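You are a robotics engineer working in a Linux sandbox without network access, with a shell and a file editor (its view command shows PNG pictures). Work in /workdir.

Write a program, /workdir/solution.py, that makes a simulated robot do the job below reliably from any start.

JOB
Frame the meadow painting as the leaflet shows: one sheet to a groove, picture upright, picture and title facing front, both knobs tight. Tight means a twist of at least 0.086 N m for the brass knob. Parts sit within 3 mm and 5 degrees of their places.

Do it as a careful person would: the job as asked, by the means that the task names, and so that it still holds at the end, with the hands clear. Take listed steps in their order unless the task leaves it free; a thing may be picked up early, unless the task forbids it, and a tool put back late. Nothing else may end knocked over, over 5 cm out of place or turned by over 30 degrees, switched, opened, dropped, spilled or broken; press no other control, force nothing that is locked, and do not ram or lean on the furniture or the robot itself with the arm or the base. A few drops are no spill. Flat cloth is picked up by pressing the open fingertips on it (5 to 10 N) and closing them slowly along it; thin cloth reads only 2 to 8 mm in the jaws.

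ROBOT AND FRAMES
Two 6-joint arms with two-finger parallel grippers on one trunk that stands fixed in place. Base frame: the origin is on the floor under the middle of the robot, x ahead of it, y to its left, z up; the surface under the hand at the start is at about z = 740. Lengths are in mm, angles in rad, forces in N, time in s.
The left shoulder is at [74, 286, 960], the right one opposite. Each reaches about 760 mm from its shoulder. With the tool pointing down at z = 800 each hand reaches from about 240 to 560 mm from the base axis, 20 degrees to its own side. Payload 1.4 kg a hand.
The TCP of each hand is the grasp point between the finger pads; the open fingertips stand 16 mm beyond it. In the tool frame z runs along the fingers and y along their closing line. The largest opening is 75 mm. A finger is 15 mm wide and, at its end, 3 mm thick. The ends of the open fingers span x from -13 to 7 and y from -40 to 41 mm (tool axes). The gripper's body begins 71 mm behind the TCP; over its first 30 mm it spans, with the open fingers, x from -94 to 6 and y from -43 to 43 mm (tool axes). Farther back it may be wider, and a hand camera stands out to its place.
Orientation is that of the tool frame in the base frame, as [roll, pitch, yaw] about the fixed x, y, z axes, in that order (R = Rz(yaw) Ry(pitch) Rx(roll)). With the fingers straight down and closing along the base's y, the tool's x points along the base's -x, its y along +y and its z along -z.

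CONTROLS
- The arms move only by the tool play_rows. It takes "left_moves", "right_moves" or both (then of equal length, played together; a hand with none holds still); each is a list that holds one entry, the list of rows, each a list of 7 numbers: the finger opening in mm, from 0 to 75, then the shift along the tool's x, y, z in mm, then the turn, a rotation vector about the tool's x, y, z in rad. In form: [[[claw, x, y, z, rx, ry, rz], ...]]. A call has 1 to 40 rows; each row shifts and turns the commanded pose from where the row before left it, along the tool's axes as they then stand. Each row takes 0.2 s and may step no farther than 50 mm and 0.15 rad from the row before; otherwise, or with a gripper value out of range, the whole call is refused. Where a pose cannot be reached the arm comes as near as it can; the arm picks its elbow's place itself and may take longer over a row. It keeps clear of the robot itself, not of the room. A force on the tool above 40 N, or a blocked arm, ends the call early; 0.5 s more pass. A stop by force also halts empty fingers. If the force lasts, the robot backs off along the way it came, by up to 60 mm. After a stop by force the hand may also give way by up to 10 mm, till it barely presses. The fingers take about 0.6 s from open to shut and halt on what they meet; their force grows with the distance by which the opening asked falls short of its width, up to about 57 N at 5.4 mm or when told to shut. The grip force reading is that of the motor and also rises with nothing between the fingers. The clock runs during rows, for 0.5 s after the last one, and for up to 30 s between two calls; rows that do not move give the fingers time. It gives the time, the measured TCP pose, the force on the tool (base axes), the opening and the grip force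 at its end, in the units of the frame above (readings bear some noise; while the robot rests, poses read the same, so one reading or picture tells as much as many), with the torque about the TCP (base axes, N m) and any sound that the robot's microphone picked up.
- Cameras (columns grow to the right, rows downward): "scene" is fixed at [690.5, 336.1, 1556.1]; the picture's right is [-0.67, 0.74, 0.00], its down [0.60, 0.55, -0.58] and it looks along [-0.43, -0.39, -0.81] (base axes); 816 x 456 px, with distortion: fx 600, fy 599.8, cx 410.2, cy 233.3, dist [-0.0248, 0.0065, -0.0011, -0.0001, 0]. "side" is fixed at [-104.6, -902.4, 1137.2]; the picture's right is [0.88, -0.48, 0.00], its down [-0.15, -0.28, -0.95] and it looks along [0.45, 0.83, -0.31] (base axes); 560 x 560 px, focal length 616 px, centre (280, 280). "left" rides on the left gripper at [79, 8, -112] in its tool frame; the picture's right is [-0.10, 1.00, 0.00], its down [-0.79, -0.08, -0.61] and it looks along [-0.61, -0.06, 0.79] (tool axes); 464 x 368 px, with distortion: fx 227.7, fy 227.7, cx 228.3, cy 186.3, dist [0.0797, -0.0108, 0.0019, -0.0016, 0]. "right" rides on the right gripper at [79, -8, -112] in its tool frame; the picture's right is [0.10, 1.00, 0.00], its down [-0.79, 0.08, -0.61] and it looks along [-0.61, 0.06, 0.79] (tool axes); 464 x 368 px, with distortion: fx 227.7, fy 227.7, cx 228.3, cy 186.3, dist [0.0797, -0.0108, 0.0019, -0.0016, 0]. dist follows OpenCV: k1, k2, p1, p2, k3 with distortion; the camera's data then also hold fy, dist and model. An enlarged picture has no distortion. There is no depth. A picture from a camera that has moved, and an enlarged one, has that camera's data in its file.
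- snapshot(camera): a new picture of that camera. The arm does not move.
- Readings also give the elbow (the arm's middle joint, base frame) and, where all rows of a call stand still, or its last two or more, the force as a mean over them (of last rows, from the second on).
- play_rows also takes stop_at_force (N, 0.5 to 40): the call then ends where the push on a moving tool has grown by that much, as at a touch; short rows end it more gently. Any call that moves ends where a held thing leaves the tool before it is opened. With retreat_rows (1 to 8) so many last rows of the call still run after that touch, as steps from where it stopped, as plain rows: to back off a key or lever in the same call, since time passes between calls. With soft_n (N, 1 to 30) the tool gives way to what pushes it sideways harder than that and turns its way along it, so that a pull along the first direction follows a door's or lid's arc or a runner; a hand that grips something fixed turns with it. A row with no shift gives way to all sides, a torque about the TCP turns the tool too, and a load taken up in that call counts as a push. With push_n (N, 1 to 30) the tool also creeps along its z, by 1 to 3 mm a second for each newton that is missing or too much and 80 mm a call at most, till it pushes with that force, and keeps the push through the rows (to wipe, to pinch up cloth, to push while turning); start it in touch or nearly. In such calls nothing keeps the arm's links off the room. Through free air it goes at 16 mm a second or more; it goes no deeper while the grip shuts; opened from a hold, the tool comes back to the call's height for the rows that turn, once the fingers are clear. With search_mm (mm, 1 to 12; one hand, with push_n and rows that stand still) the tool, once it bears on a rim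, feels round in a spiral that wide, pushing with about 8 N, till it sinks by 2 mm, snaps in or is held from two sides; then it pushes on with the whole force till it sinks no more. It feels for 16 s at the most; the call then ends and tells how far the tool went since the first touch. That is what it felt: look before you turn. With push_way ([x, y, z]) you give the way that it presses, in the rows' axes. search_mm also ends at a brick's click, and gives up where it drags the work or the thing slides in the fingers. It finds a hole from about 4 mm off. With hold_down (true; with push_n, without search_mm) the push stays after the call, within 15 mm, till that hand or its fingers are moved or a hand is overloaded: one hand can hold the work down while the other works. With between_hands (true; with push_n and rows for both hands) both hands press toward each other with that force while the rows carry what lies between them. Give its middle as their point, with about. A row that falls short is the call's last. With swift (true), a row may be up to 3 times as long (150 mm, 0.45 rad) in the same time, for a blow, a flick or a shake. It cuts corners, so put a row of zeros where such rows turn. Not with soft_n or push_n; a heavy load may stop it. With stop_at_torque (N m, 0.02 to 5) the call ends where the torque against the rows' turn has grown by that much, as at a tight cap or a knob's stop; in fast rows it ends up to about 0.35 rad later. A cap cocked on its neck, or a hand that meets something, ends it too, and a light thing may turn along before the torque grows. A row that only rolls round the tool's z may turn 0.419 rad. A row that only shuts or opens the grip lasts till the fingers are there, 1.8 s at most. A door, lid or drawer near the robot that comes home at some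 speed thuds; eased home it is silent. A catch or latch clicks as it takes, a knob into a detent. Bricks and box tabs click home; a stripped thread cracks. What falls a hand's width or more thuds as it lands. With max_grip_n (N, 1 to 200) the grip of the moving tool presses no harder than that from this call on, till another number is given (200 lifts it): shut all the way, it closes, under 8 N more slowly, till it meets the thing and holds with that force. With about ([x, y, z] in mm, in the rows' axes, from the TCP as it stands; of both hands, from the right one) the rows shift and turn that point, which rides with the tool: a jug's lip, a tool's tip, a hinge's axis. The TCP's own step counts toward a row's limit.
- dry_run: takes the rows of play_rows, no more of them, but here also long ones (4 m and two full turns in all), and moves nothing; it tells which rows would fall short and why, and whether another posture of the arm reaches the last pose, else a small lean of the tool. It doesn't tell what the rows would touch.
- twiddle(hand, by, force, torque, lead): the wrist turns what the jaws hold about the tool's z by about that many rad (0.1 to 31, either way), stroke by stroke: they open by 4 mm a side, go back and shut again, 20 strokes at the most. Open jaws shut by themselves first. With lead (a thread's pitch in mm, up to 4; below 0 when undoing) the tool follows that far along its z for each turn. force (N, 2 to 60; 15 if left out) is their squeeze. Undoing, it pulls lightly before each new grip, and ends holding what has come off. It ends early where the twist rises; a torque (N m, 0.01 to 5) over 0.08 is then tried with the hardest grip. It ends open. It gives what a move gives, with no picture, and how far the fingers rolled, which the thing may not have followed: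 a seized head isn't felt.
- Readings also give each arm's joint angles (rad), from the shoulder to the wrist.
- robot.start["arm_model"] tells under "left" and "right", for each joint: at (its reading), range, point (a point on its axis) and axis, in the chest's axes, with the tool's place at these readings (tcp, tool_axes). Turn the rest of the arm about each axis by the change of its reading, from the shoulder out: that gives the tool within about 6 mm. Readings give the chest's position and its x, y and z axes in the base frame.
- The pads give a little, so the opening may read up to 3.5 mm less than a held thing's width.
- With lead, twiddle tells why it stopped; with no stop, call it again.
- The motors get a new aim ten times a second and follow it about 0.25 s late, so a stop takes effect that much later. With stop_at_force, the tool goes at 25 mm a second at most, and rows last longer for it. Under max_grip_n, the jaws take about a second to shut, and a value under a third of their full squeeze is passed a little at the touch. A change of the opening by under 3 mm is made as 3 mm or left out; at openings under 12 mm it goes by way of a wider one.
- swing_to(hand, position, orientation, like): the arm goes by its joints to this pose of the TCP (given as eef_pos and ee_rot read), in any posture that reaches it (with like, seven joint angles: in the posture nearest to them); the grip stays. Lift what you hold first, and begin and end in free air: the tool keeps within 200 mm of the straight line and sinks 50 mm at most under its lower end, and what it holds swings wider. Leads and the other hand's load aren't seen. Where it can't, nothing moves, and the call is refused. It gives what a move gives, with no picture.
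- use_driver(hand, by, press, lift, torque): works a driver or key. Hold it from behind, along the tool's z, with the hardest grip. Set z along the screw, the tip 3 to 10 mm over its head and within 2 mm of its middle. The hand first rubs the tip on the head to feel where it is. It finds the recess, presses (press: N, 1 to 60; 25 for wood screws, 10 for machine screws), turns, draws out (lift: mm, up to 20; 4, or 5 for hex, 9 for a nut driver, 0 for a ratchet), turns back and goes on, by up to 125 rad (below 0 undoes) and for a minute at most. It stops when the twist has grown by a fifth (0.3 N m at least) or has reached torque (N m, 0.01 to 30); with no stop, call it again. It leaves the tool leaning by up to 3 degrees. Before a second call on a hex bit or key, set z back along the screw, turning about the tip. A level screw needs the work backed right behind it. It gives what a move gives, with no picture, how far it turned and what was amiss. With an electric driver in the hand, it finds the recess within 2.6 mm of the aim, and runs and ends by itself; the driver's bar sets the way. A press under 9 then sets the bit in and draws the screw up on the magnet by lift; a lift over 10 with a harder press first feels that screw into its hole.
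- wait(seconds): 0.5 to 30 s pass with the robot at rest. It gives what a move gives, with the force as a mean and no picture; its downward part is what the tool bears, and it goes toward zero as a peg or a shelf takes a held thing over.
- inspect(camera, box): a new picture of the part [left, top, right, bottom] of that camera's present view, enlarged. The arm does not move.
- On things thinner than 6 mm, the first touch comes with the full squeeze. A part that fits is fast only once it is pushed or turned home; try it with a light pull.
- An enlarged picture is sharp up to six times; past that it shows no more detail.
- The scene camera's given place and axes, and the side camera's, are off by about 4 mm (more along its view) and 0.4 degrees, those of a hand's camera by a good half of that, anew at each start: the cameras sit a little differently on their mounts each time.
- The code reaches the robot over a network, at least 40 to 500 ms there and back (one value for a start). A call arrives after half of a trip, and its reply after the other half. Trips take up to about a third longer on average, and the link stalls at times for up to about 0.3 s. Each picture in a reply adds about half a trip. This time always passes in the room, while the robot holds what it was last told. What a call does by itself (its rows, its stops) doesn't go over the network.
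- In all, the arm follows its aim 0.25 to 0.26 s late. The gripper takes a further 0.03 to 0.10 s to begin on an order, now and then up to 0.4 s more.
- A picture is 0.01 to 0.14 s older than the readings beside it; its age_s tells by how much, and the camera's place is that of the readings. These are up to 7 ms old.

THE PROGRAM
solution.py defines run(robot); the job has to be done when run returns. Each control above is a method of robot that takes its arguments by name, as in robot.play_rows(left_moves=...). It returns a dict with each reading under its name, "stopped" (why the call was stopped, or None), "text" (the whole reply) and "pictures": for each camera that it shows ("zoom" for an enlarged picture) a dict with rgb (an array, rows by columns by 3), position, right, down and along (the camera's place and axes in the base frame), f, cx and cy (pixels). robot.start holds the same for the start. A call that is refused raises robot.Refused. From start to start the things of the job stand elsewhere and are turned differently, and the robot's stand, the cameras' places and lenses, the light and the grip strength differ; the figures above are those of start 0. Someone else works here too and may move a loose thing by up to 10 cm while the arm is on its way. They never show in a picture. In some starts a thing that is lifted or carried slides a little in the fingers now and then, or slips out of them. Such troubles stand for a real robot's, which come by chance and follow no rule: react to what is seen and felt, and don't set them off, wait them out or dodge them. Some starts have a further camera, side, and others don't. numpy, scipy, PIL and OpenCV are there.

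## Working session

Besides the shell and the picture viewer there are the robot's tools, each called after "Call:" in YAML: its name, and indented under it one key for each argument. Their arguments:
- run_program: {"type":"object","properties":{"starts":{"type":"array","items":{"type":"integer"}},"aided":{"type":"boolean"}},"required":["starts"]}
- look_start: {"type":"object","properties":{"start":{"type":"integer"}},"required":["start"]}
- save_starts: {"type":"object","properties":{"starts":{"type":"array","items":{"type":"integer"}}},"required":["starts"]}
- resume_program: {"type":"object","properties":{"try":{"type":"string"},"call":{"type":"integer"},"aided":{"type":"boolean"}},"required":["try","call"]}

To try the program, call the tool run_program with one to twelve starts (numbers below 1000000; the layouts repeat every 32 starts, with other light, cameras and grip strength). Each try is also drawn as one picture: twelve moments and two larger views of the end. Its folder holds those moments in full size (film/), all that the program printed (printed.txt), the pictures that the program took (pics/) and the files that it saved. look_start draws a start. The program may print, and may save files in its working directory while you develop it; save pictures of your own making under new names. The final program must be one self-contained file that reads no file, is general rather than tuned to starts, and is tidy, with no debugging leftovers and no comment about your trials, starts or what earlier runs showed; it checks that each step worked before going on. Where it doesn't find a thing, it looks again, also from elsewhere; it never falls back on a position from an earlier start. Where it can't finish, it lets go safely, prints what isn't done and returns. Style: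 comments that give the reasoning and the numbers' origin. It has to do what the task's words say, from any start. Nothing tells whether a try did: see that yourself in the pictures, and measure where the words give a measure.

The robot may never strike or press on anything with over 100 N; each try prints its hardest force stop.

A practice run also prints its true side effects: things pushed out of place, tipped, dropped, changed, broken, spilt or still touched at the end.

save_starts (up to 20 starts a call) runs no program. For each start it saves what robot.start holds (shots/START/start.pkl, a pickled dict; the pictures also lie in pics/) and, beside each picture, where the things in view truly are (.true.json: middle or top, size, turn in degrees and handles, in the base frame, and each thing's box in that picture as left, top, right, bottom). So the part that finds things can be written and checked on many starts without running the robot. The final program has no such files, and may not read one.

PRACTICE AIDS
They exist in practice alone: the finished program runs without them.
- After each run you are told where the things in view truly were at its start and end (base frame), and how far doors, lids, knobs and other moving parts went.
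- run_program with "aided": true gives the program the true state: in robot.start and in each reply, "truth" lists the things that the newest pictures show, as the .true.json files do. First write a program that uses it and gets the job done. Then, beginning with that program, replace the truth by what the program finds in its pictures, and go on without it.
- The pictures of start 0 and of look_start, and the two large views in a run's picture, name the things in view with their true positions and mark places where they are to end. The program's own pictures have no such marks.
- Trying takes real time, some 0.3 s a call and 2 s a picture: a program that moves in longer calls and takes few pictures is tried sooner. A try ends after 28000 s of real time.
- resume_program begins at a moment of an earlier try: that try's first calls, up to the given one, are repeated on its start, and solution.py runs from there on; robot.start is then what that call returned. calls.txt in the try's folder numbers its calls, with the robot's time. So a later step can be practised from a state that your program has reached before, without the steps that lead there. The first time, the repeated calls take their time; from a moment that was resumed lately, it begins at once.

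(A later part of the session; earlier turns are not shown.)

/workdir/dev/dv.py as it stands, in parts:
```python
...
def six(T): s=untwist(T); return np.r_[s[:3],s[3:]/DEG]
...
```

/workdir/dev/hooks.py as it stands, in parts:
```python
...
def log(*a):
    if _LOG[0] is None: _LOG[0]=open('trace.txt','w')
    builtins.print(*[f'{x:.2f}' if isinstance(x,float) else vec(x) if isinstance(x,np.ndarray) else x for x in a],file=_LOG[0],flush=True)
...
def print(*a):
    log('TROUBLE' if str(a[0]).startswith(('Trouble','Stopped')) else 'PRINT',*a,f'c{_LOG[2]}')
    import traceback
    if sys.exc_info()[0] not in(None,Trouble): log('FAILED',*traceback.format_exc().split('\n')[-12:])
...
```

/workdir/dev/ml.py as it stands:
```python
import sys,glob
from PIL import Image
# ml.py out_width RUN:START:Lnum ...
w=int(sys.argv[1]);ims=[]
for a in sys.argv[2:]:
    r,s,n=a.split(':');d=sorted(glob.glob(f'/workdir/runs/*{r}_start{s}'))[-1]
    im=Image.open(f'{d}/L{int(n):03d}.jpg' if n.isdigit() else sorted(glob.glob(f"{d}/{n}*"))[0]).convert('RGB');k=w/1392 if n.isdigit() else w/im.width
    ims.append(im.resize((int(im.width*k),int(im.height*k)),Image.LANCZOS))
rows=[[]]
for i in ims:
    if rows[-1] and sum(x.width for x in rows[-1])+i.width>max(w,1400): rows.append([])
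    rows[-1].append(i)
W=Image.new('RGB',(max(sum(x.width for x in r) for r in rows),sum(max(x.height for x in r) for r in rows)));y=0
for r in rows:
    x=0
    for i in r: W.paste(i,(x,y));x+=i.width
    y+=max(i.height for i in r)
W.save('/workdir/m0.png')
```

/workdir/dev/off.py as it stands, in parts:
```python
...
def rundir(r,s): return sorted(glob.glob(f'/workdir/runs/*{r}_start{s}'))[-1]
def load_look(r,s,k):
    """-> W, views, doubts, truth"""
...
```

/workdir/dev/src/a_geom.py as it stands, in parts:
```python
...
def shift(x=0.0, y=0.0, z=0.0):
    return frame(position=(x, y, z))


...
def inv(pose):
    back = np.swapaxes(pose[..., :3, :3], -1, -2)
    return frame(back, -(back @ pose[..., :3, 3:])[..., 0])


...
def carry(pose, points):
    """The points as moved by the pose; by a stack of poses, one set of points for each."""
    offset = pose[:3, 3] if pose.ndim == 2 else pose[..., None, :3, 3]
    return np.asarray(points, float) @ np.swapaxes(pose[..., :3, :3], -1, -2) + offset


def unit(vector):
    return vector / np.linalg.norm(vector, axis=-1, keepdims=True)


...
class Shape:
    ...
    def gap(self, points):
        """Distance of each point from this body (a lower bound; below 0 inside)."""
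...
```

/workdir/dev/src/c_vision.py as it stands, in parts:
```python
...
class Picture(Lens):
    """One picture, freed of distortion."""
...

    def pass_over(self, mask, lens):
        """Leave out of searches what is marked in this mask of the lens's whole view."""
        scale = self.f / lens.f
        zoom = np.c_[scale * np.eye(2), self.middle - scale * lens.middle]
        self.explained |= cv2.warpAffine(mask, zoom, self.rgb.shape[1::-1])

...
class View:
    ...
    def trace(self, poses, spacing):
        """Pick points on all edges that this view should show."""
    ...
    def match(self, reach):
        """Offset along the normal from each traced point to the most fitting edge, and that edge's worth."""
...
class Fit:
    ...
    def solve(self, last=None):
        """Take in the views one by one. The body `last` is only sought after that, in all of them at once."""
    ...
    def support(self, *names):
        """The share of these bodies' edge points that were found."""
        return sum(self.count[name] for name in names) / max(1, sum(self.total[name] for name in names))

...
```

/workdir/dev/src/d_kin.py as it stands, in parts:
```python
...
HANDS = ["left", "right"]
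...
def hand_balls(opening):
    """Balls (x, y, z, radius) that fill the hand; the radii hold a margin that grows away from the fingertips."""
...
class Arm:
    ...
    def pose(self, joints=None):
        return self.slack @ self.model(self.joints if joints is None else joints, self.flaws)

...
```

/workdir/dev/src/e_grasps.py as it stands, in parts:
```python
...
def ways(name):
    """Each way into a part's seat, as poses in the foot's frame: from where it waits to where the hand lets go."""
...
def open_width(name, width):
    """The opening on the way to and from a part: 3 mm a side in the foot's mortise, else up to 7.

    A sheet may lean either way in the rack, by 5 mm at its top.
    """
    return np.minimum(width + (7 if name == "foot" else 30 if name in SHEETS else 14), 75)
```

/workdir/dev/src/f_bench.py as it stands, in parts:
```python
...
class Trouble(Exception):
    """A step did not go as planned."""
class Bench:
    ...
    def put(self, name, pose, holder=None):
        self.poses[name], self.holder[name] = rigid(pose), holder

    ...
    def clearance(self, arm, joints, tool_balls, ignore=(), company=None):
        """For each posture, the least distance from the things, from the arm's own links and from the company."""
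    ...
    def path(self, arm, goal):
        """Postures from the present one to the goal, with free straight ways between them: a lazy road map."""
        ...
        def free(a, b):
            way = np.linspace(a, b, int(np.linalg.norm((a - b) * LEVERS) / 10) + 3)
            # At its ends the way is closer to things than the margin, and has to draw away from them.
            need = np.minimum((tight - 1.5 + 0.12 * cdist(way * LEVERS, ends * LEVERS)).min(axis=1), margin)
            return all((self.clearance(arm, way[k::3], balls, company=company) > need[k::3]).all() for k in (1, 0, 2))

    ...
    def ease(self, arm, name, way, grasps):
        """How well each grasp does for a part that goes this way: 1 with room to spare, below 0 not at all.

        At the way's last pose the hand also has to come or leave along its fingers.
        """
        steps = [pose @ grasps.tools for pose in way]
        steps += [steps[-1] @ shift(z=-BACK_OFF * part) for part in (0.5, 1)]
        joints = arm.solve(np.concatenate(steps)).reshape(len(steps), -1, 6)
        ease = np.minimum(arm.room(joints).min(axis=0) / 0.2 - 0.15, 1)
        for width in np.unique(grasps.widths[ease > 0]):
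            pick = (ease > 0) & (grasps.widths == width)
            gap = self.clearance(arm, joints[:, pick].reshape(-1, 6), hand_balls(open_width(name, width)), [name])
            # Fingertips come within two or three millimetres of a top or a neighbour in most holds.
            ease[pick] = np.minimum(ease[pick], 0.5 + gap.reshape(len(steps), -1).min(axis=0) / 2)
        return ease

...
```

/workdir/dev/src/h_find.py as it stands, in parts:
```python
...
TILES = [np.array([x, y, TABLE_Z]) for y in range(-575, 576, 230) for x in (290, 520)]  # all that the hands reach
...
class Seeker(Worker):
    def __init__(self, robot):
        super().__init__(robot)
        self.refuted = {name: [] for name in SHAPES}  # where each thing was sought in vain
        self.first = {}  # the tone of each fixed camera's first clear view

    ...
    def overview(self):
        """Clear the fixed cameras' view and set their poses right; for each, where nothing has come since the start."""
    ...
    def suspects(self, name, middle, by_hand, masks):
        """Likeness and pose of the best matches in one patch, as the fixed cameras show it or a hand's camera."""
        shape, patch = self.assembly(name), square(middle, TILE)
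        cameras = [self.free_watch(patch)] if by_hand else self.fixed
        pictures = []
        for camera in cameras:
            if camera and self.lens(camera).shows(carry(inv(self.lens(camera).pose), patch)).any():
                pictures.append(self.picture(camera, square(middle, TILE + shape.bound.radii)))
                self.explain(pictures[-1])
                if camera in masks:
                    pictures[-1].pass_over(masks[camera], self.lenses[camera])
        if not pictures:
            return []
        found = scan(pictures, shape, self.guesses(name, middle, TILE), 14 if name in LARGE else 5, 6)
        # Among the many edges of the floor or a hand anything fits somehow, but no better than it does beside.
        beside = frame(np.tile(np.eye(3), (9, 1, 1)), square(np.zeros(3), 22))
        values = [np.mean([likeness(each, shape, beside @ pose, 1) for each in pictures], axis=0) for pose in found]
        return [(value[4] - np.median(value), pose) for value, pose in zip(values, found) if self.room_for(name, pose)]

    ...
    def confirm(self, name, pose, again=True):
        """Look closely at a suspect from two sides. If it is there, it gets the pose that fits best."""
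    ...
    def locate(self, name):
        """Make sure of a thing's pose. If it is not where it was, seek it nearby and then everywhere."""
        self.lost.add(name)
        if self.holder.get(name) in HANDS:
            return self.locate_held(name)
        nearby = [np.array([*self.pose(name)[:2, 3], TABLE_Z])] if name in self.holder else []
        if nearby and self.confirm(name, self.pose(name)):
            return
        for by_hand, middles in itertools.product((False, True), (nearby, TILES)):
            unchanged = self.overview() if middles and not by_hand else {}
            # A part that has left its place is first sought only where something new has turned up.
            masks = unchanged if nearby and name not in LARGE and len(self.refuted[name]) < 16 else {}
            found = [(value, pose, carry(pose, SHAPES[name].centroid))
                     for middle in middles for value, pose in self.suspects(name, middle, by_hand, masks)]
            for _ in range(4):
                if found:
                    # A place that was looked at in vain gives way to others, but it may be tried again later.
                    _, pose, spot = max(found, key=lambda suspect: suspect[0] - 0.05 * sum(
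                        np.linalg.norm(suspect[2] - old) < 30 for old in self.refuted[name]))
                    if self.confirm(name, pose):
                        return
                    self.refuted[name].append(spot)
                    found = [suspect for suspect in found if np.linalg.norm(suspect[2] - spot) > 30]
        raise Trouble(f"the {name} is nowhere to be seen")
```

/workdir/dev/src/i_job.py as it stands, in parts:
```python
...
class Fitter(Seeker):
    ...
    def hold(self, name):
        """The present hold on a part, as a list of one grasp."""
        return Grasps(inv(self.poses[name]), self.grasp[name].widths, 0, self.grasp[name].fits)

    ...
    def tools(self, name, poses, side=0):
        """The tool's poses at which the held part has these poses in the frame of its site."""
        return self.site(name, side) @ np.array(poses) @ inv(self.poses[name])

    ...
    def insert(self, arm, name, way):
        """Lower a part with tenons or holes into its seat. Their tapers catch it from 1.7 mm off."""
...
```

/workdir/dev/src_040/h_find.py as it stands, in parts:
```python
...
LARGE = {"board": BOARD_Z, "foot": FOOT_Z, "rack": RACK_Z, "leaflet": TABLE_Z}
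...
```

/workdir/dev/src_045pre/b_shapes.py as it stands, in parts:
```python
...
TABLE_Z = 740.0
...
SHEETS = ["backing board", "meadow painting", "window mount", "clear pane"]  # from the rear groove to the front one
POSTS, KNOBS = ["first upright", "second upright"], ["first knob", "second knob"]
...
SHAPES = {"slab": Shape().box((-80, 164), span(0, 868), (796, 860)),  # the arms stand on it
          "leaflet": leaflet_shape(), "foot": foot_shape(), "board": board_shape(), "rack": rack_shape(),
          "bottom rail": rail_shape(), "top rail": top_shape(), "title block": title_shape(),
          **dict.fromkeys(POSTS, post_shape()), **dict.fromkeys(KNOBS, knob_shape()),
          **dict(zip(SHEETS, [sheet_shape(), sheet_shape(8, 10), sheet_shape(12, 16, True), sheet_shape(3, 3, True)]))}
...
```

```bash
cd /workdir && . dev/env && grep -v -E "park" runs/045_start49/trace.txt | awk '/L060/{f=1} f' | cut -c1-190 | head -24; python dev/ml.py 800 045:49:55 045:49:56 045:49:60
```

```text
  L060 sc+le meadow:256/0.72 foot:159/0.91 u1:178/0.61 u2:306/0.97 bottom:184/0.93 meadow[-0.2 1.1 1.0 -0.7 0 0] foot[0.2 0.6 0 0 0 0.3]
    sits meadow [-0.1 0.8 1.0 -0.7 0 -0.8] err[-0.1 0.7 1.0] tilt1/0 c506
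  above 1.02
STATE window mount call 506 cpu203
take left window mount tool[0 22 151 122 -122 11] c506
  L061 le rack:346/0.77 rack[0.3 0.8 0 0 0 0]
  settle 1.50 [0.1 0.2 -0.9] trim [0 0 0] c510
  settle 1.00 [-0.5 -0.5 -1.0] trim [-0.1 -1.1 -1.1] c512
  width 1.20 of 2.00 55.50 [-0.5 0 0.5 0 0 0]
hand_over left window mount tool[0 -51 143 -77 77 64]  c514
  nopath left [5.7 -17.6]
  MOVED frame foot [397.0 34.0 751.0] -71.00 0 c515
  L062 le+ri window:231/0.89 window[-0.1 -0.3 -0.2 0 0 0]
  settle 1.50 [0.1 -0.6 1.7] trim [0 0 0] c521
  settle 1.00 [-0.6 0.4 1.3] trim [0 0 0] c522
  width 1.20 of 2.00 56.10 [-0.5 0 -0.3 0 0 0]
fit_part right window mount c525
  L063 le+sc+le window:432/0.65 foot:19/0.21 u1:234/0.59 u2:102/0.34 bottom:53/0.40 window[1.2 2.9 -2.6 -0.8 -0.5 0.1] foot[-3.5 -6.8 0 0 0 -0.9]
TROUBLE Trouble: the foot is not where it should be. c530
withdraw left c530
retreat left c530
withdraw right c531
retreat right c531
locate foot c532
```

View /workdir/m0.png

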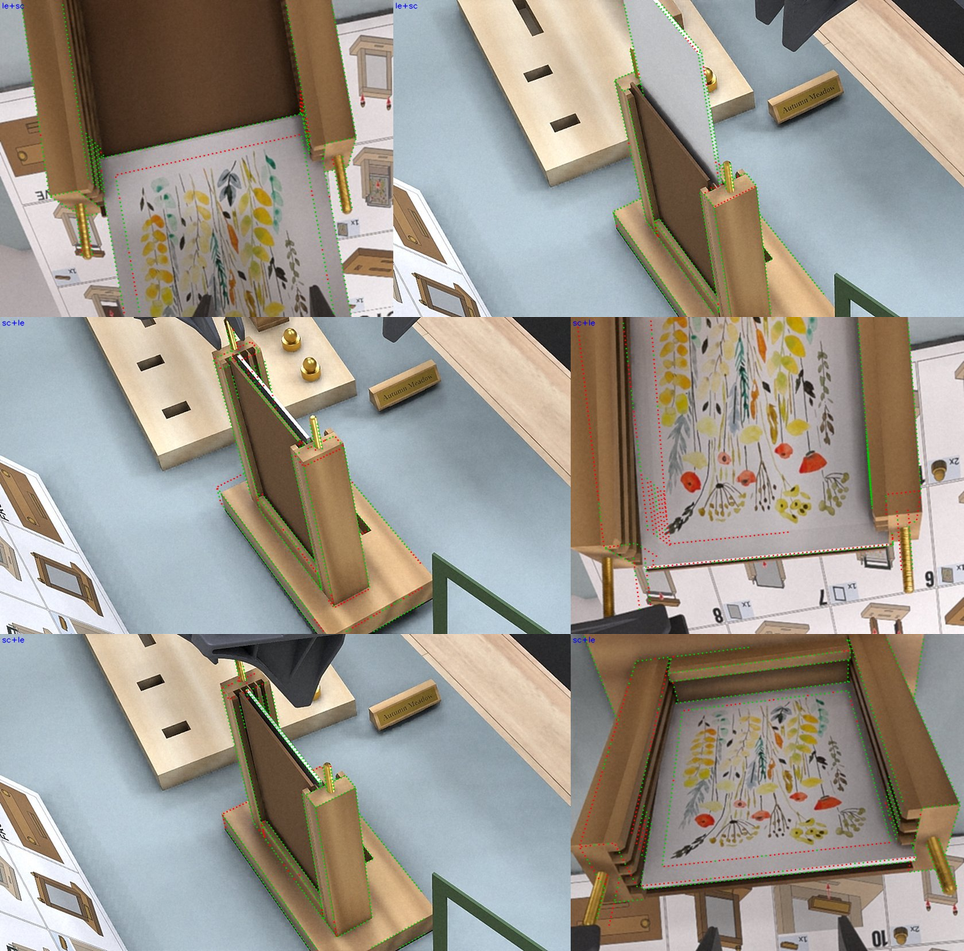

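```bash
cd /workdir && . dev/env && cat > /tmp/t.py <<'E'
exec(open('dev/off.py').read())
for k in (55,56,60,61):
    W,views,doubts,now=load_look('045',49,k)
    for h,a in W.arms.items():
        b=hand_balls(a.opening);pts=carry(a.pose(),b[:,:3])
        g={n:float((SHAPES[n].gap(carry(inv(W.pose(n)),pts))-b[:,3]).min().round(1)) for n in POSTS}
        print(k,h,a.opening,six(inv(W.pose('foot'))@a.pose()).round(),g)
W,views,doubts,now=load_look('045',49,55);name='meadow painting';a=W.arms['right'];hold=W.hold(name)
for o in (2,16,32):
    way=W.pose('foot')@ways(name)[0];steps=[p@hold.tools[0] for p in way];steps+=[steps[-1]@shift(z=-z) for z in(8,16,24,32)]
    print(o,W.clearance(a,a.solve(np.array(steps)),hand_balls(o),[name]).round(1))
E
python /tmp/t.py; sed -n 482,490p runs/045_start49/calls.txt; sed -n 514,518p runs/045_start49/calls.txt
```

```text
55 left 32 [-65.  24. 240.   4. 128.   4.] {'first upright': 87.3, 'second upright': 67.7}
55 right 1 [ 18. -46. 278. -77.  78.  64.] {'first upright': 86.1, 'second upright': 119.4}
56 left 32 [-65.  25. 240.   4. 128.   4.] {'first upright': 87.6, 'second upright': 67.8}
56 right 16 [ 21. -77. 192. -77.  73.  63.] {'first upright': -1.6, 'second upright': 113.1}
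60 left 40 [  3.   3. 217.  -0. 160.   1.] {'first upright': 39.3, 'second upright': 34.4}
60 right 16 [ 23. -78. 193. -77.  73.  64.] {'first upright': -0.3, 'second upright': 113.9}
61 left 32 [ -28.  232.  171.  138. -106.   11.] {'first upright': 225.6, 'second upright': 130.7}
61 right 16 [ 22. -79. 193. -77.  73.  64.] {'first upright': -0.3, 'second upright': 115.1}
2 [110.1 109.3  44.6  -6.   -4.3  -5.   -3.5   1.5]
16 [110.1 109.3  44.5  -0.3   0.2   0.5   1.    3.6]
32 [110.1 109.3  44.8   7.4   7.9   8.2   8.7  10.1]
482 1114.3 s play_rows
483 1115.6 s play_rows
484 1117.9 s play_rows
485 1118.1 s inspect
486 1118.4 s inspect
487 1121.0 s play_rows
488 1123.3 s play_rows
489 1127.6 s play_rows
490 1127.7 s inspect
514 1188.5 s play_rows
515 1194.0 s play_rows
516 1199.3 s play_rows
517 1200.6 s play_rows
518 1207.2 s play_rows
```

```bash
cd /workdir && . dev/env && python - <<'E'
import sys
sys.path.insert(0,'dev');from sub import sub
sub('f_bench.py','''            gap = self.clearance(arm, joints[:, pick].reshape(-1, 6), hand_balls(open_width(name, width)), [name])
''','''            # A stud fits between fingers that are open for a sheet, so there the narrower openings count as well.
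            openings = [open_width(name, width)] + [width, width + 14] * (name in SHEETS)
            balls = np.unique(np.concatenate([hand_balls(opening) for opening in openings]), axis=0)
            gap = self.clearance(arm, joints[:, pick].reshape(-1, 6), balls, [name])
''')
E
(timeout 3000 python dev/logic.py $(seq 0 19) > /tmp/logic_after.txt 2>&1 &) ; grep -v -E "settle|park|sight|  L0|withdraw|retreat" runs/045_start37/trace.txt | awk '/locate bottom/{f=1} f' | sed -E 's/ truth.*\) / /;s/\.0//g' | cut -c1-130 | awk '/least/{printf " %s",$0;next}{printf "\n%s",$0}' | grep -v suspects | head -70
```

```text
locate bottom rail c61
  slab [-8 1.2 0 0 0 0.3] foot-truth [-6.5 4.2 0]
  confirm bottom rail False [249 235 756 -127 1 127] -> [244. 236. 756.] h44 lean90 None c79     least 05 at [215 255 777] True
  confirm bottom rail False [165 -480 772 49 -13 -142] -> [ 162. -480.  776.] h-143 lean38 None c87     least 01 at [157 -480 778] True
  confirm bottom rail False [191 -507 756 127 1 -127] -> [ 162. -480.  776.] h-143 lean38 None c87     least 04 at [161 -481 777] True
  confirm bottom rail False [566 -281 756 -116 -21 -116] -> [ 571. -279.  756.] h-25 lean90 None c91     least 02 at [559 -260 774] True
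  confirm bottom rail False [265 -466 756 127 1 -127] -> [ 260. -466.  756.] h46 lean90 None c95     least 07 at [255 -450 756] True
  confirm bottom rail False [224 49 756 -96 47 96] -> [221.  52. 756.] h-7 lean90 None c123     least 0.26 at [245 46 784] True
  confirm bottom rail False [180 155 756 80 -62 80] -> [181. 151. 756.] h-121 lean90 None c127     least 08 at [148 169 780] True
  confirm bottom rail False [166 54 756 41 83 -41] -> [169.  50. 756.] h173 lean90 None c131     least 09 at [189 46 752] True
  confirm bottom rail False [224 -237 756 110 30 -110] -> [ 219. -239.  756.] h75 lean90 None c135     least 08 at [251 -245 787] True
TROUBLE Trouble: the bottom rail is nowhere to be seen. c135
locate bottom rail c137
  confirm bottom rail False [220 -264 746 67 1 -167] -> [ 216. -264.  749.] h180 lean43 None c145     least 06 at [188 -293 778] True
  confirm bottom rail False [224 -237 756 110 30 -110] -> [ 216. -264.  749.] h180 lean43 None c145     least 05 at [215 -264 750] True
  slab [-8.3 1.3 0 0 0 0.4] foot-truth [-6.5 4.2 0]
  confirm bottom rail True [357 -108 750 0 0 -97] -> [ 358. -109.  755.] h83 lean0 None c157     least 0.95 at [358 -109 756] True
  confirm bottom rail True [335 -111 750 0 0 15] -> [ 358. -109.  755.] h83 lean0 None c157     least 0.99 at [357 -108 757] True
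locate title block c157
  slab [-8.4 1.3 0 0 0 0.4] foot-truth [-6.5 4.2 0]
  confirm title block False [499 358 757 0 0 178] -> [499. 358. 761.] h178 lean0 None c174     least 0.61 at [527 338 797] True
  confirm title block False [295 263 748 0 0 88] -> [295. 263. 752.] h88 lean0 None c178     least 06 at [256 239 761] True
  confirm title block False [568 -368 748 0 0 18] -> [ 568. -368.  752.] h18 lean0 None c182     least 00 at [568 -367 754] True
  confirm title block False [252 -423 748 0 0 -178] -> [ 252. -423.  752.] h-178 lean0 None c186     least 0.10 at [226 -418 769] True
  confirm title block False [456 -478 748 0 0 -90] -> [ 456. -478.  752.] h-90 lean0 None c215     least 05 at [440 -468 789] True
  confirm title block False [425 -479 748 0 0 -89] -> [ 425. -479.  752.] h-89 lean0 None c219     least 0.15 at [436 -466 791] True
  confirm title block False [201 552 748 0 0 -179] -> [201. 552. 752.] h-179 lean0 None c223     least 0.15 at [186 523 786] True
  confirm title block False [170 120 748 0 0 83] -> [170. 120. 752.] h83 lean0 None c228     least 0.13 at [194 86 775] True
TROUBLE Trouble: the title block is nowhere to be seen. c228
locate title block c230
  confirm title block False [170 120 748 0 0 83] -> [170. 120. 752.] h83 lean0 None c234     least 09 at [197 90 745] True
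  slab [-8.4 1.1 0 0 0 0.4] foot-truth [-6.5 4.2 0]
  confirm title block False [240 179 748 0 0 85] -> [240. 179. 752.] h85 lean0 None c242     least 0.13 at [219 157 782] True
  slab [-8.5 1.2 0 0 0 0.4] foot-truth [-6.5 4.2 0]
  confirm title block False [332 261 748 0 0 88] -> [332. 261. 752.] h88 lean0 None c260     least 0.14 at [373 259 771] True
  confirm title block False [268 310 748 0 0 88] -> [268. 310. 752.] h88 lean0 None c264     least 06 at [224 287 755] True
  confirm title block False [240 143 748 -95 -87 -55] -> [240. 146. 746.] h85 lean120 None c268     least 0.10 at [237 132 770] True
  confirm title block False [187 159 748 0 0 85] -> [187. 159. 752.] h85 lean0 None c272     least 0.28 at [221 139 784] True
  confirm title block False [123 4 748 -155 -2 -90] -> [126.   4. 746.] h2 lean120 None c278     least 07 at [147 -15 778] True
  confirm title block False [248 121 748 0 0 -179] -> [248. 121. 752.] h-179 lean0 None c282     least 0.31 at [235 133 778] True
  confirm title block False [399 9 748 0 0 -38] -> [399.   9. 752.] h-38 lean0 None c310     least 0.13 at [423 30 774] True
  confirm title block False [247 470 748 0 0 -178] -> [247. 470. 752.] h-178 lean0 None c314     least 0.16 at [235 472 753] True
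  confirm title block False [480 701 748 0 0 172] -> [480. 701. 752.] h172 lean0 None c318     least 00 at [478 701 753] True
  confirm title block False [285 -589 748 0 0 120] -> [ 285. -589.  752.] h120 lean0 None c322     least 0.13 at [267 -586 783] True
TROUBLE Trouble: the title block is nowhere to be seen. c322
locate title block c324
  confirm title block False [285 -589 748 0 0 120] -> [ 285. -589.  752.] h120 lean0 None c328     least 08 at [301 -610 763] True
  slab [-8.6 1.1 0 0 0 0.4] foot-truth [-6.5 4.2 0]
  confirm title block False [244 -464 748 0 90 0] -> [ 248. -464.  748.] h-135 lean90 None c336     least 0.14 at [208 -464 783] True
  confirm title block False [245 -674 748 0 90 0] -> [ 249. -674.  748.] h-134 lean90 None c340     least 0.10 at [257 -667 753] True
  confirm title block False [245 -585 748 0 90 0] -> [ 249. -585.  748.] h-135 lean90 None c344     least 0.33 at [267 -597 754] True
  confirm title block False [171 -590 748 -1 90 1] -> [ 175. -590.  748.] h-134 lean90 None c348     least 0.25 at [176 -602 762] True
  slab [-8.5 1 0 0 0 0.4] foot-truth [-6.5 4.2 0]
  confirm title block False [498 351 757 0 0 177] -> [498. 351. 761.] h177 lean0 None c365     least 0.36 at [504 351 782] True
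  confirm title block False [298 264 748 0 0 88] -> [298. 264. 752.] h88 lean0 None c369     least 07 at [257 263 768] True
  confirm title block False [239 68 748 0 90 0] -> [243.  68. 748.] h-135 lean90 None c373     least 08 at [223 74 755] True
  confirm title block False [236 -377 742 -4 18 -172] -> [ 236. -378.  746.] h-173 lean12 None c381     least 08 at [244 -386 771] True
  confirm title block False [243 -394 748 0 90 0] -> [ 236. -378.  746.] h-173 lean12 None c381     least 08 at [235 -378 748] True
  confirm title block False [291 -619 748 0 90 0] -> [ 295. -618.  748.] h-135 lean90 None c387     least 05 at [298 -626 756] True
  confirm title block False [282 -565 748 -127 1 127] -> [ 278. -565.  748.] h45 lean90 None c391     least 0.19 at [280 -560 779] True
  confirm title block False [422 -35 748 0 0 169] -> [422. -35. 752.] h169 lean0 None c419     least 0.14 at [428 -32 756] True
  confirm title block False [651 -379 748 0 0 -95] -> [ 651. -379.  752.] h-95 lean0 None c423     least 00 at [652 -356 786] True
  confirm title block False [168 376 748 0 0 113] -> [168. 376. 752.] h113 lean0 None c427     least 00 at [196 358 756] True
  confirm title block False [428 -2 748 0 0 169] -> [428.  -2. 752.] h169 lean0 None c431     least 03 at [437 -3 755] True
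TROUBLE Trouble: the title block is nowhere to be seen. c431
locate title block c433
  confirm title block False [438 19 761 -176 13 -23] -> [439.  19. 757.] h-9 lean165 None c441     least 02 at [441 18 756] True
  confirm title block False [428 -2 748 0 0 169] -> [439.  19. 757.] h-9 lean165 None c441     least 04 at [441 18 756] True
  slab [-8.5 1 0 0 0 0.4] foot-truth [-6.5 4.2 0]
```

```bash
cd /workdir && ls runs/045_start37/pics | awk -F_ '{print $1"_"$2}' | grep png | sed -n '1,4p;40,75p' | tr '\n' ' '; grep -n -E "suspects|locate title|slab" runs/045_start37/trace.txt | awk '/locate title/{n++} n==1' | cut -c1-120 | head -30; grep -E "confirm title block True" runs/045_start37/trace.txt | head -3 | cut -c1-170
```

```text
000_left.png 000_right.png 000_scene.png 000_side.png 091_zoom.png 092_zoom.png 094_zoom.png 095_zoom.png 096_zoom.png 098_zoom.png 1001_zoom.png 1005_zoom.png 1006_zoom.png 1007_zoom.png 1013_zoom.png 1014_zoom.png 1015_zoom.png 1018_zoom.png 101_zoom.png 1032_zoom.png 1034_zoom.png 1037_scene.png 1038_zoom.png 103_zoom.png 1040_zoom.png 1042_zoom.png 1045_zoom.png 1052_zoom.png 1053_zoom.png 1055_zoom.png 1057_zoom.png 1060_zoom.png 1061_zoom.png 1062_zoom.png 1064_zoom.png 1069_zoom.png 106_zoom.png 1070_zoom.png 1074_zoom.png 1078_zoom.png 123:locate title block c157
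126:  slab [-8.4 1.3 0 0 0 0.4] foot-truth [-6.5 4.2 0]
127:  suspects [290 -575.0] 0.47@243,-449 0.46@244,-467 0.45@244,-459
128:  suspects [520 -575.0] 0.44@532,-486 0.41@533,-563 0.42@533,-512
129:  suspects [290 -345.0] 0.46@260,-332 0.40@261,-388 0.48@252,-415
130:  suspects [520 -345.0] 0.43@589,-316 0.41@586,-308 0.49@568,-368
131:  suspects [290 -115.0] 0.39@185,-7 0.40@208,14 0.41@175,-15
132:  suspects [520 -115.0] 0.35@564,-248 0.36@559,-237 0.36@560,-231
133:  suspects [290 115.0] 0.45@239,171 0.43@247,170 0.47@239,71
134:  suspects [520 115.0] 0.41@515,11 0.43@524,51 0.37@517,22
135:  suspects [290 345.0] 0.45@270,311 0.58@295,263 0.41@278,311
136:  suspects [520 345.0] 0.59@499,358 0.55@498,347 0.54@499,366
149:  suspects [290 -575.0] 0.41@284,-514 0.43@283,-495 0.38@283,-504
150:  suspects [520 -575.0] 0.65@466,-478 0.65@443,-479 0.65@456,-478
151:  suspects [290 -345.0] 0.48@192,-437 0.45@257,-400 0.44@183,-443
152:  suspects [520 -345.0] 0.32@551,-480 0.41@513,-470 0.40@479,-471
153:  suspects [290 -115.0] 0.43@338,-25 0.43@338,-39 0.40@336,-39
154:  suspects [520 -115.0] 0.44@429,11 0.43@427,20 0.38@432,-3
155:  suspects [290 115.0] 0.49@170,120 0.47@202,117 0.47@211,117
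156:  suspects [290 345.0] 0.48@173,426 0.45@213,378 0.42@184,421
157:  suspects [520 345.0] 0.43@394,461 0.46@414,420 0.44@425,415
158:  suspects [290 575.0] 0.52@201,552 0.52@201,560 0.50@201,542
159:  suspects [520 575.0] 0.44@644,623 0.42@635,629 0.43@636,620
  confirm title block True [336.0 -40 748.0 0 0 81.0] -> [337. -41. 753.] h81 lean2 truth ([343.0, -44.0, 752.0], 80.0, 0) None c494
```

View /workdir/runs/045_start37/pics/000_scene.png

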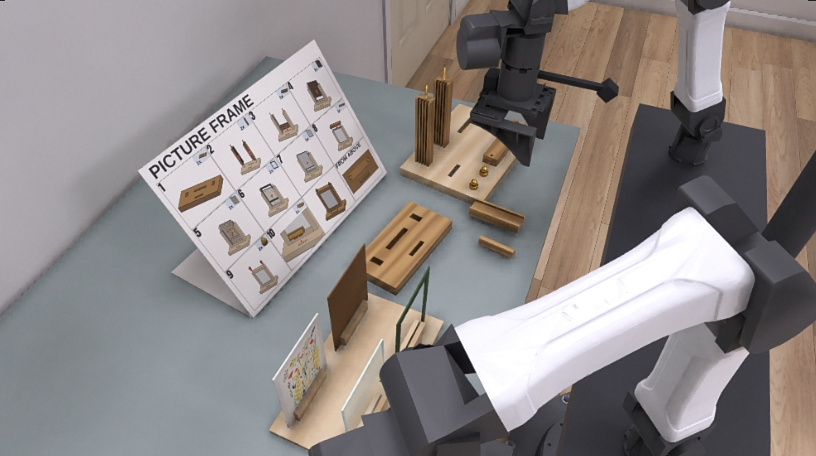

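View /workdir/runs/045_start49/pics/000_scene.png

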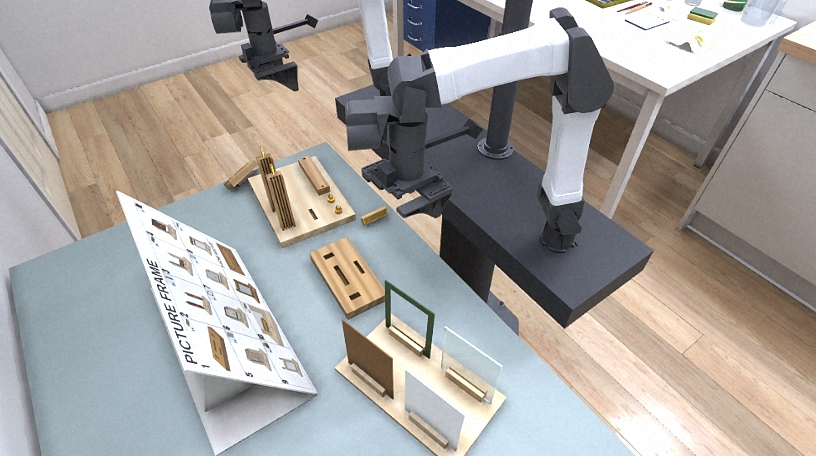

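```bash
cd /workdir && . dev/env && cat > dev/t_warm.py <<'E'
exec(open('dev/off.py').read())
import json
def hat(P,far):
    rgb=cv2.GaussianBlur(P.rgb.astype(np.float32),(0,0),1)+12;w=np.log(rgb[...,0]/rgb[...,2]);k=int(48*P.f/far)|1
    return cv2.morphologyEx(w,cv2.MORPH_TOPHAT,cv2.getStructuringElement(cv2.MORPH_ELLIPSE,(k,k)))
out=[];ims=[]
for n in range(20):
    st=pickle.load(open(f'shots/{n}/start.pkl','rb'));row=f'{n}:'
    for c in('scene','side'):
        P=Picture(st['pictures'][c]);T=json.load(open(glob.glob(f'shots/{n}/pics/*{c}.true.json')[0]));T=T if isinstance(T,list) else T.get('things',T)
        H=hat(P,np.linalg.norm(P.pose[:3,3]-(380,0,740)));row+=f' {c} area{(H>.2).mean():.2f}'
        for t in T:
            if t['name'] in('title block','bottom rail','top rail'):
                l,u,r,b=map(int,t['box']);h=H[max(u,0):b+1,max(l,0):r+1]
                if h.size: row+=f" {t['name'][:2]}{np.percentile(h,85):.2f}"
        if c=='scene' and n in(2,5,10,17): ims.append(np.where((cv2.dilate((H>.2).astype(np.uint8),np.ones((5,5)))>0)[...,None],P.rgb,P.rgb//4))
    print(row)
cv2.imwrite('m0.png',np.vstack([np.hstack(ims[:2]),np.hstack(ims[2:])])[...,::-1][::1,::1])
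E
python dev/t_warm.py
```

```text
Traceback (most recent call last):
  File "/workdir/dev/t_warm.py", line 14, in <module>
    l,u,r,b=map(int,t['box']);h=H[max(u,0):b+1,max(l,0):r+1]
                    ~^^^^^^^
KeyError: 'box'
```

View /workdir/m0.png

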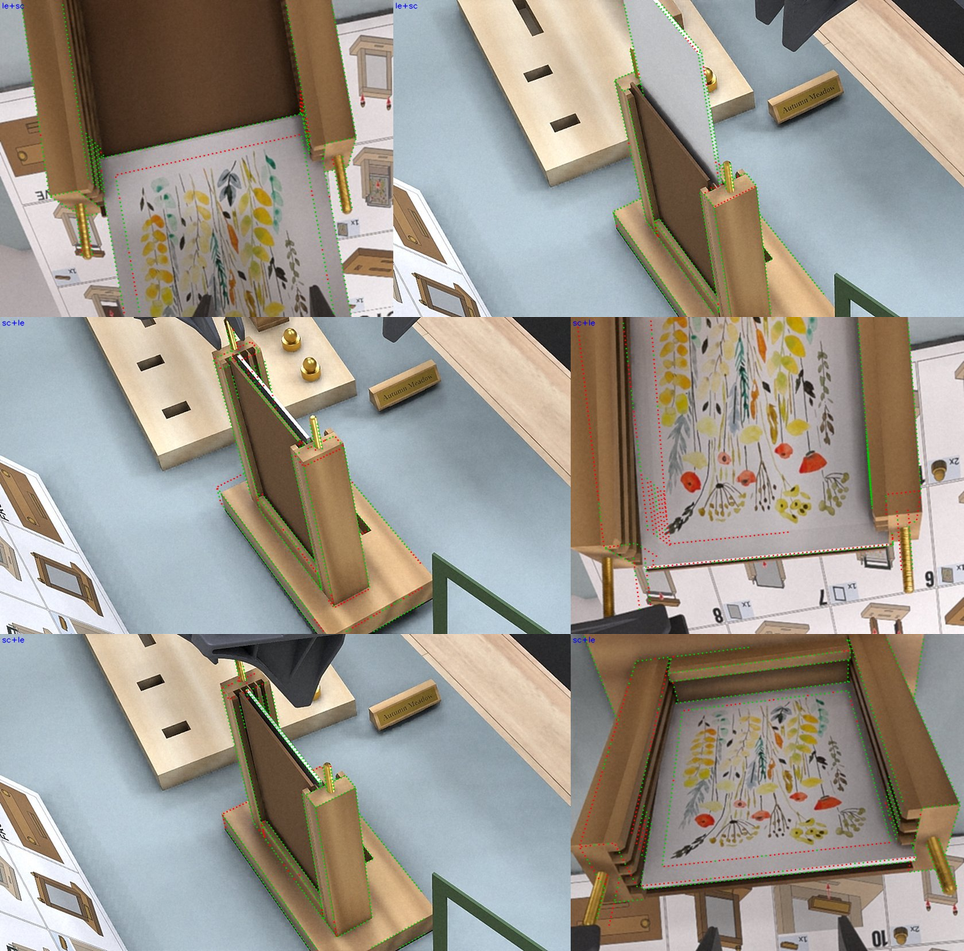

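```bash
cd /workdir && . dev/env && K=$(python -c "
import json,glob
T=json.load(open(glob.glob('shots/0/pics/*scene.true.json')[0]));T=T if isinstance(T,list) else T.get('things',T);print([k for k in T[0] if 'box' in k][0])") && sed -i "s/t\['box'\]/t['$K']/;s/\[::1,::1\])/[::1,::1]);cv2.imwrite('m0.png',cv2.resize(cv2.imread('m0.png'),None,fx=.7,fy=.7,interpolation=cv2.INTER_AREA))/" dev/t_warm.py && python dev/t_warm.py
```

```text
Traceback (most recent call last):
  File "/workdir/dev/t_warm.py", line 14, in <module>
    l,u,r,b=map(int,t['box']);h=H[max(u,0):b+1,max(l,0):r+1]
                    ~^^^^^^^
KeyError: 'box'
```

```bash
cd /workdir && . dev/env && python -c "
import json,glob
T=json.load(open(glob.glob('shots/0/pics/*scene.true.json')[0]));T=T if isinstance(T,list) else T.get('things',T);print([(t['name'],sorted(t)) for t in T if 'box' not in t][:2], sorted(T[0]))"; sed -i "s/if t\['name'\] in('title block','bottom rail','top rail'):/if t['name'] in('title block','bottom rail','top rail') and 'box' in t:/" dev/t_warm.py && python dev/t_warm.py
```

```text
[] ['box', 'centre', 'foot_top_z', 'name', 'size', 'tilt', 'yaw']
0: scene area0.05 bo0.60 to0.23 ti0.62 side area0.02 bo0.10 to0.12
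1: scene area0.03 bo0.58 to0.31 ti0.46 side area0.05 bo0.52 to0.26 ti0.56
2: scene area0.03 bo0.36 to0.29 ti0.48 side area0.04 bo0.52 to0.27 ti0.50
3: scene area0.01 bo0.17 to0.18 ti0.81 side area0.03 bo0.29 to0.43 ti0.65
4: scene area0.03 bo0.58 to0.27 ti0.52 side area0.03 bo0.60 to0.28 ti0.88
5: scene area0.02 bo0.64 to0.59 ti0.63 side area0.03 bo0.56 to0.34 ti0.50
6: scene area0.02 bo0.11 to0.17 side area0.04 bo0.56 to0.25
7: scene area0.05 bo0.62 to0.29 ti0.64 side area0.04 bo0.44 to0.26 ti0.51
8: scene area0.03 bo0.51 to0.29 ti0.54 side area0.03 bo0.64 to0.32 ti0.58
9: scene area0.02 bo0.56 to0.26 ti0.63 side area0.03 bo0.58 to0.33 ti0.74
10: scene area0.04 bo0.71 to0.29 ti0.60 side area0.05 bo0.57 to0.20 ti0.63
11: scene area0.03 bo0.49 to0.28 ti0.91 side area0.02 bo0.37 to0.28 ti0.47
12: scene area0.01 bo0.07 to0.08 ti0.50 side area0.01 bo0.27 to0.27 ti0.47
13: scene area0.02 bo0.08 to0.15 ti0.59 side area0.04 bo0.51 to0.25 ti0.64
14: scene area0.02 bo0.37 to0.23 ti0.75 side area0.04 bo0.54 to0.34 ti0.61
15: scene area0.04 bo0.64 to0.21 ti0.77 side area0.05 bo0.46 to0.49 ti0.33
16: scene area0.01 bo0.36 to0.08 ti0.56 side area0.03 bo0.52 to0.25 ti0.51
17: scene area0.02 bo0.31 to0.33 ti0.75 side area0.03 bo0.29 to0.33 ti0.67
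18: scene area0.04 bo0.60 to0.21 ti0.52 side area0.02 bo0.43 to0.28 ti0.46
19: scene area0.04 bo0.64 to0.32 ti0.58 side area0.02 bo0.53 to0.23 ti0.45
```

View /workdir/m0.png

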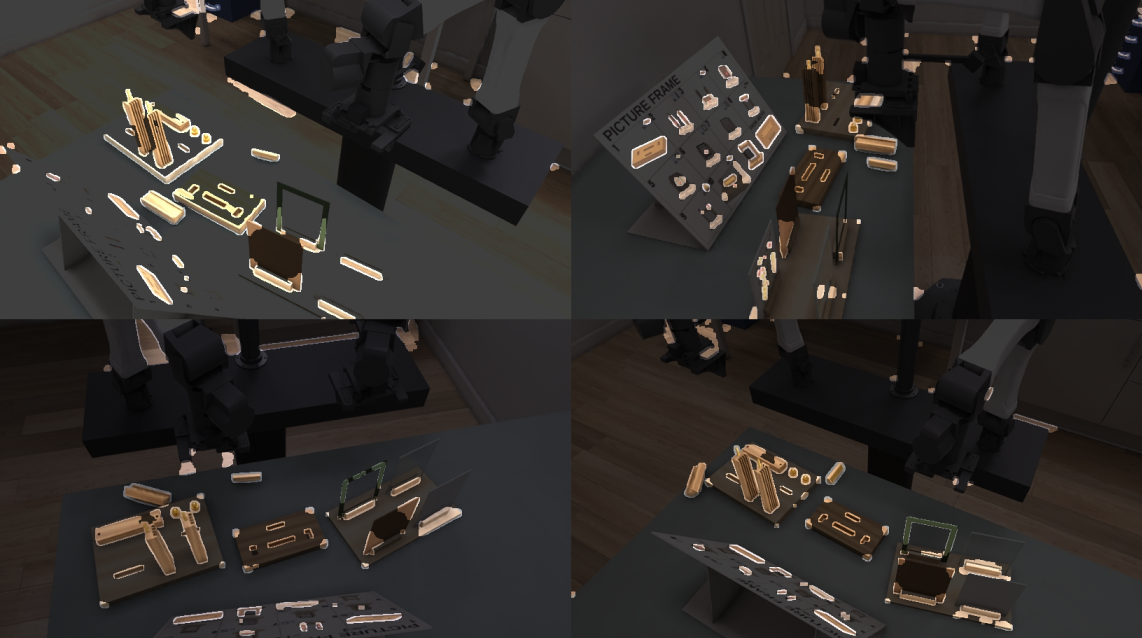

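```bash
cd /workdir && . dev/env && python - <<'E'
import sys
sys.path.insert(0,'dev');from sub import sub
sub('c_vision.py','''    def pass_over(self, mask, lens):
''','''    def plain(self, place):
        """1 away from all that is redder than what is round it and, at the distance of that place, under 60 mm wide."""
        red, _, blue = cv2.GaussianBlur(self.rgb.astype(np.float32) + 12, (0, 0), 1).transpose(2, 0, 1)
        size = int(60 * self.f / np.linalg.norm(place - self.pose[:3, 3])) | 1
        # In this measure the kit's wood and brass stand out by 0.5 from the table and by 0.25 from the board.
        redder = cv2.morphologyEx(np.log(red / blue), cv2.MORPH_TOPHAT, np.ones((size, size))) > 0.17
        return 1 - cv2.dilate(redder.astype(np.uint8), np.ones((7, 7)))

    def pass_over(self, mask, lens):
''')
sub('h_find.py','''        self.first = {}  #''','''        self.searches = dict.fromkeys(SHAPES, 0)  # and how often in a row
        self.first = {}  #''')
sub('h_find.py','''                    pictures[-1].pass_over(masks[camera], self.lenses[camera])
''','''                    pictures[-1].pass_over(masks[camera], self.lenses[camera])
                # Colour rules out the floor and the table's edge, but also a part that lies on the foot.
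                if name not in (*LARGE, *SHEETS) and self.searches[name] % 2 == 0:
                    pictures[-1].explained |= pictures[-1].plain(middle)
''')
sub('h_find.py','''        nearby = [np.array([*self.pose(name)[:2, 3], TABLE_Z])] if name in self.holder else []
        if nearby and self.confirm(name, self.pose(name)):
            return
        for by_hand, middles in itertools.product((False, True), (nearby, TILES)):
            unchanged = self.overview() if middles and not by_hand else {}
            # A part that has left its place is first sought only where something new has turned up.
            masks = unchanged if nearby and name not in LARGE and len(self.refuted[name]) < 16 else {}
''','''        last = self.pose(name) if name in self.holder else None
        if last is not None and self.confirm(name, last) or self.search(name, last):
            self.searches[name] = 0
            return
        self.searches[name] += 1
        self.holder.pop(name, None)
        if last is not None:
            self.put(name, last)
        raise Trouble(f"the {name} is nowhere to be seen")

    def search(self, name, last):
        """Seek a thing with the fixed cameras and then with the hands' own, each time first near its last pose."""
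        nearby = [] if last is None else [np.array([*last[:2, 3], TABLE_Z])]
        for by_hand, middles in itertools.product((False, True), (nearby, TILES)):
            unchanged = self.overview() if middles and not by_hand else {}
            # A part that has left its place is first sought only where something new has turned up.
            masks = unchanged if nearby and name not in LARGE and self.searches[name] % 4 < 2 else {}
''')
sub('h_find.py','''                    if self.confirm(name, pose):
                        return
                    self.refuted[name].append(spot)
                    found = [suspect for suspect in found if np.linalg.norm(suspect[2] - spot) > 30]
        raise Trouble(f"the {name} is nowhere to be seen")
''','''                    if self.confirm(name, pose):
                        return True
                    self.refuted[name].append(spot)
                    found = [suspect for suspect in found if np.linalg.norm(suspect[2] - spot) > 30]
        return False
''')
sub('h_find.py','''"""Make sure of a thing's pose. If it is not where it was, seek it nearby and then everywhere."""''','''"""Make sure of a thing's pose, and seek it if it is not where it was."""''')
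E
cat > dev/t_dir.py <<'E'
# directional support of the first body in logged looks
exec(open('dev/off.py').read())
import re
def weakest(f,name,c=4):
    mine=np.concatenate([v.names for v in f.views])==name
    w=(f.rate[mine][:,f.slots[name]]@np.linalg.pinv(f.free[name]))[:,:3];w=w/np.maximum(np.linalg.norm(w,axis=1,keepdims=True),1e-6);g=w[f.found[mine]]
    e,V=eigh(g.T@g+c*np.eye(3),w.T@w+c*np.eye(3));v=unit(V[:,0]);return e[0],v@w.T@w@v
if __name__=='__main__':
  for a in sys.argv[1:]:
    r,s=a.split(':');lines=open(rundir(r,s)+'/trace.txt').read().split('\n')
    for i,l in enumerate(lines):
        m=re.match(r'  L(\d+) \S+ (\w+):',l)
        if not m or m[2] not in('top','u1','u2','bottom','title','foot') or 'least' in lines[i+1]: continue
        W,views,doubts,now=load_look(r,s,int(m[1]));name=next(iter(views[0].bodies))
        if name not in doubts: continue
        f=W.match(views,doubts);e,n=weakest(f,name)
        print(r,s,m[1],m[2],'held' if W.holder[name] in HANDS else 'lies',len(views),f'{f.count[name]} {f.support(name):.2f} {e:.2f} {n:.0f}',flush=True)
E
cat /tmp/logic_after.txt | cut -c1-150; (timeout 560 python dev/t_dir.py 045:15 045:37 045:49 045:10 045:7 045:45 > /tmp/dir1.txt 2>&1); wc -l /tmp/dir1.txt; sort -k9,9n /tmp/dir1.txt | head -45
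```

```text
0 OK[] 21s calls 302 rows 2284 hand:r:backing set_:r:title with:l with:r
1 OK[] 19s calls 318 rows 2540 hand:r:u2 hand:l:window set_:l:title with:l with:r
2 OK[] 23s calls 322 rows 2597 set_:r:bottom hand:l:backing set_:l:title with:l with:r
3 OK[] 29s calls 350 rows 2769 hand:r:u2 hand:l:backing hand:l:meadow hand:r:meadow hand:l:window hand:l:clear set_:r:title with:l with:r
36 /tmp/dir1.txt
                                ~~~~~~~^^^^^^^^
       ~~~~~~^^^^^^
    f=W.match(views,doubts);e,n=weakest(f,name)
    w=(f.rate[mine][:,f.slots[name]]@np.linalg.pinv(f.free[name]))[:,:3];w=w/np.maximum(np.linalg.norm(w,axis=1,keepdims=True),1e-6);g=w[f.found[mine]]
  File "/workdir/dev/t_dir.py", line 16, in <module>
  File "/workdir/dev/t_dir.py", line 6, in weakest
IndexError: boolean index did not match indexed array along axis 0; size of axis is 891 but size of corresponding boolean axis is 914
Traceback (most recent call last):
045 15 059 top held 5 303 0.37 0.10 157
045 15 058 top held 4 265 0.39 0.11 124
045 15 057 top held 3 224 0.48 0.15 77
045 15 062 top held 5 425 0.64 0.15 101
045 15 060 top held 3 243 0.64 0.20 54
045 15 061 top held 4 312 0.64 0.23 64
045 15 056 top lies 1 83 0.58 0.29 11
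045 15 008 u1 held 3 289 0.84 0.49 13
045 15 009 u1 held 3 312 0.89 0.54 8
045 15 017 u2 lies 4 570 0.93 0.67 47
045 15 024 bottom lies 4 524 0.86 0.69 30
045 15 020 bottom held 3 440 0.82 0.72 71
045 15 019 bottom held 4 537 0.79 0.73 104
045 15 025 foot lies 1 149 0.81 0.73 47
045 15 023 bottom held 3 336 0.90 0.74 24
045 15 026 bottom lies 4 459 0.80 0.74 320
045 15 021 bottom held 3 438 0.85 0.75 63
045 15 022 bottom held 3 390 0.91 0.77 40
045 15 018 bottom lies 1 185 0.85 0.79 45
045 15 016 u2 held 2 228 0.96 0.83 21
045 15 015 u2 held 2 240 0.95 0.88 24
045 15 012 u1 lies 3 400 0.95 0.91 20
045 15 010 u1 held 3 327 0.95 0.93 31
045 15 011 u1 held 3 330 0.96 0.93 96
045 15 007 u1 lies 1 101 0.99 0.94 12
045 15 053 top lies 1 129 0.98 0.94 29
045 15 014 u2 held 2 153 0.97 0.97 51
045 15 013 u2 lies 1 102 1.00 1.00 0
```

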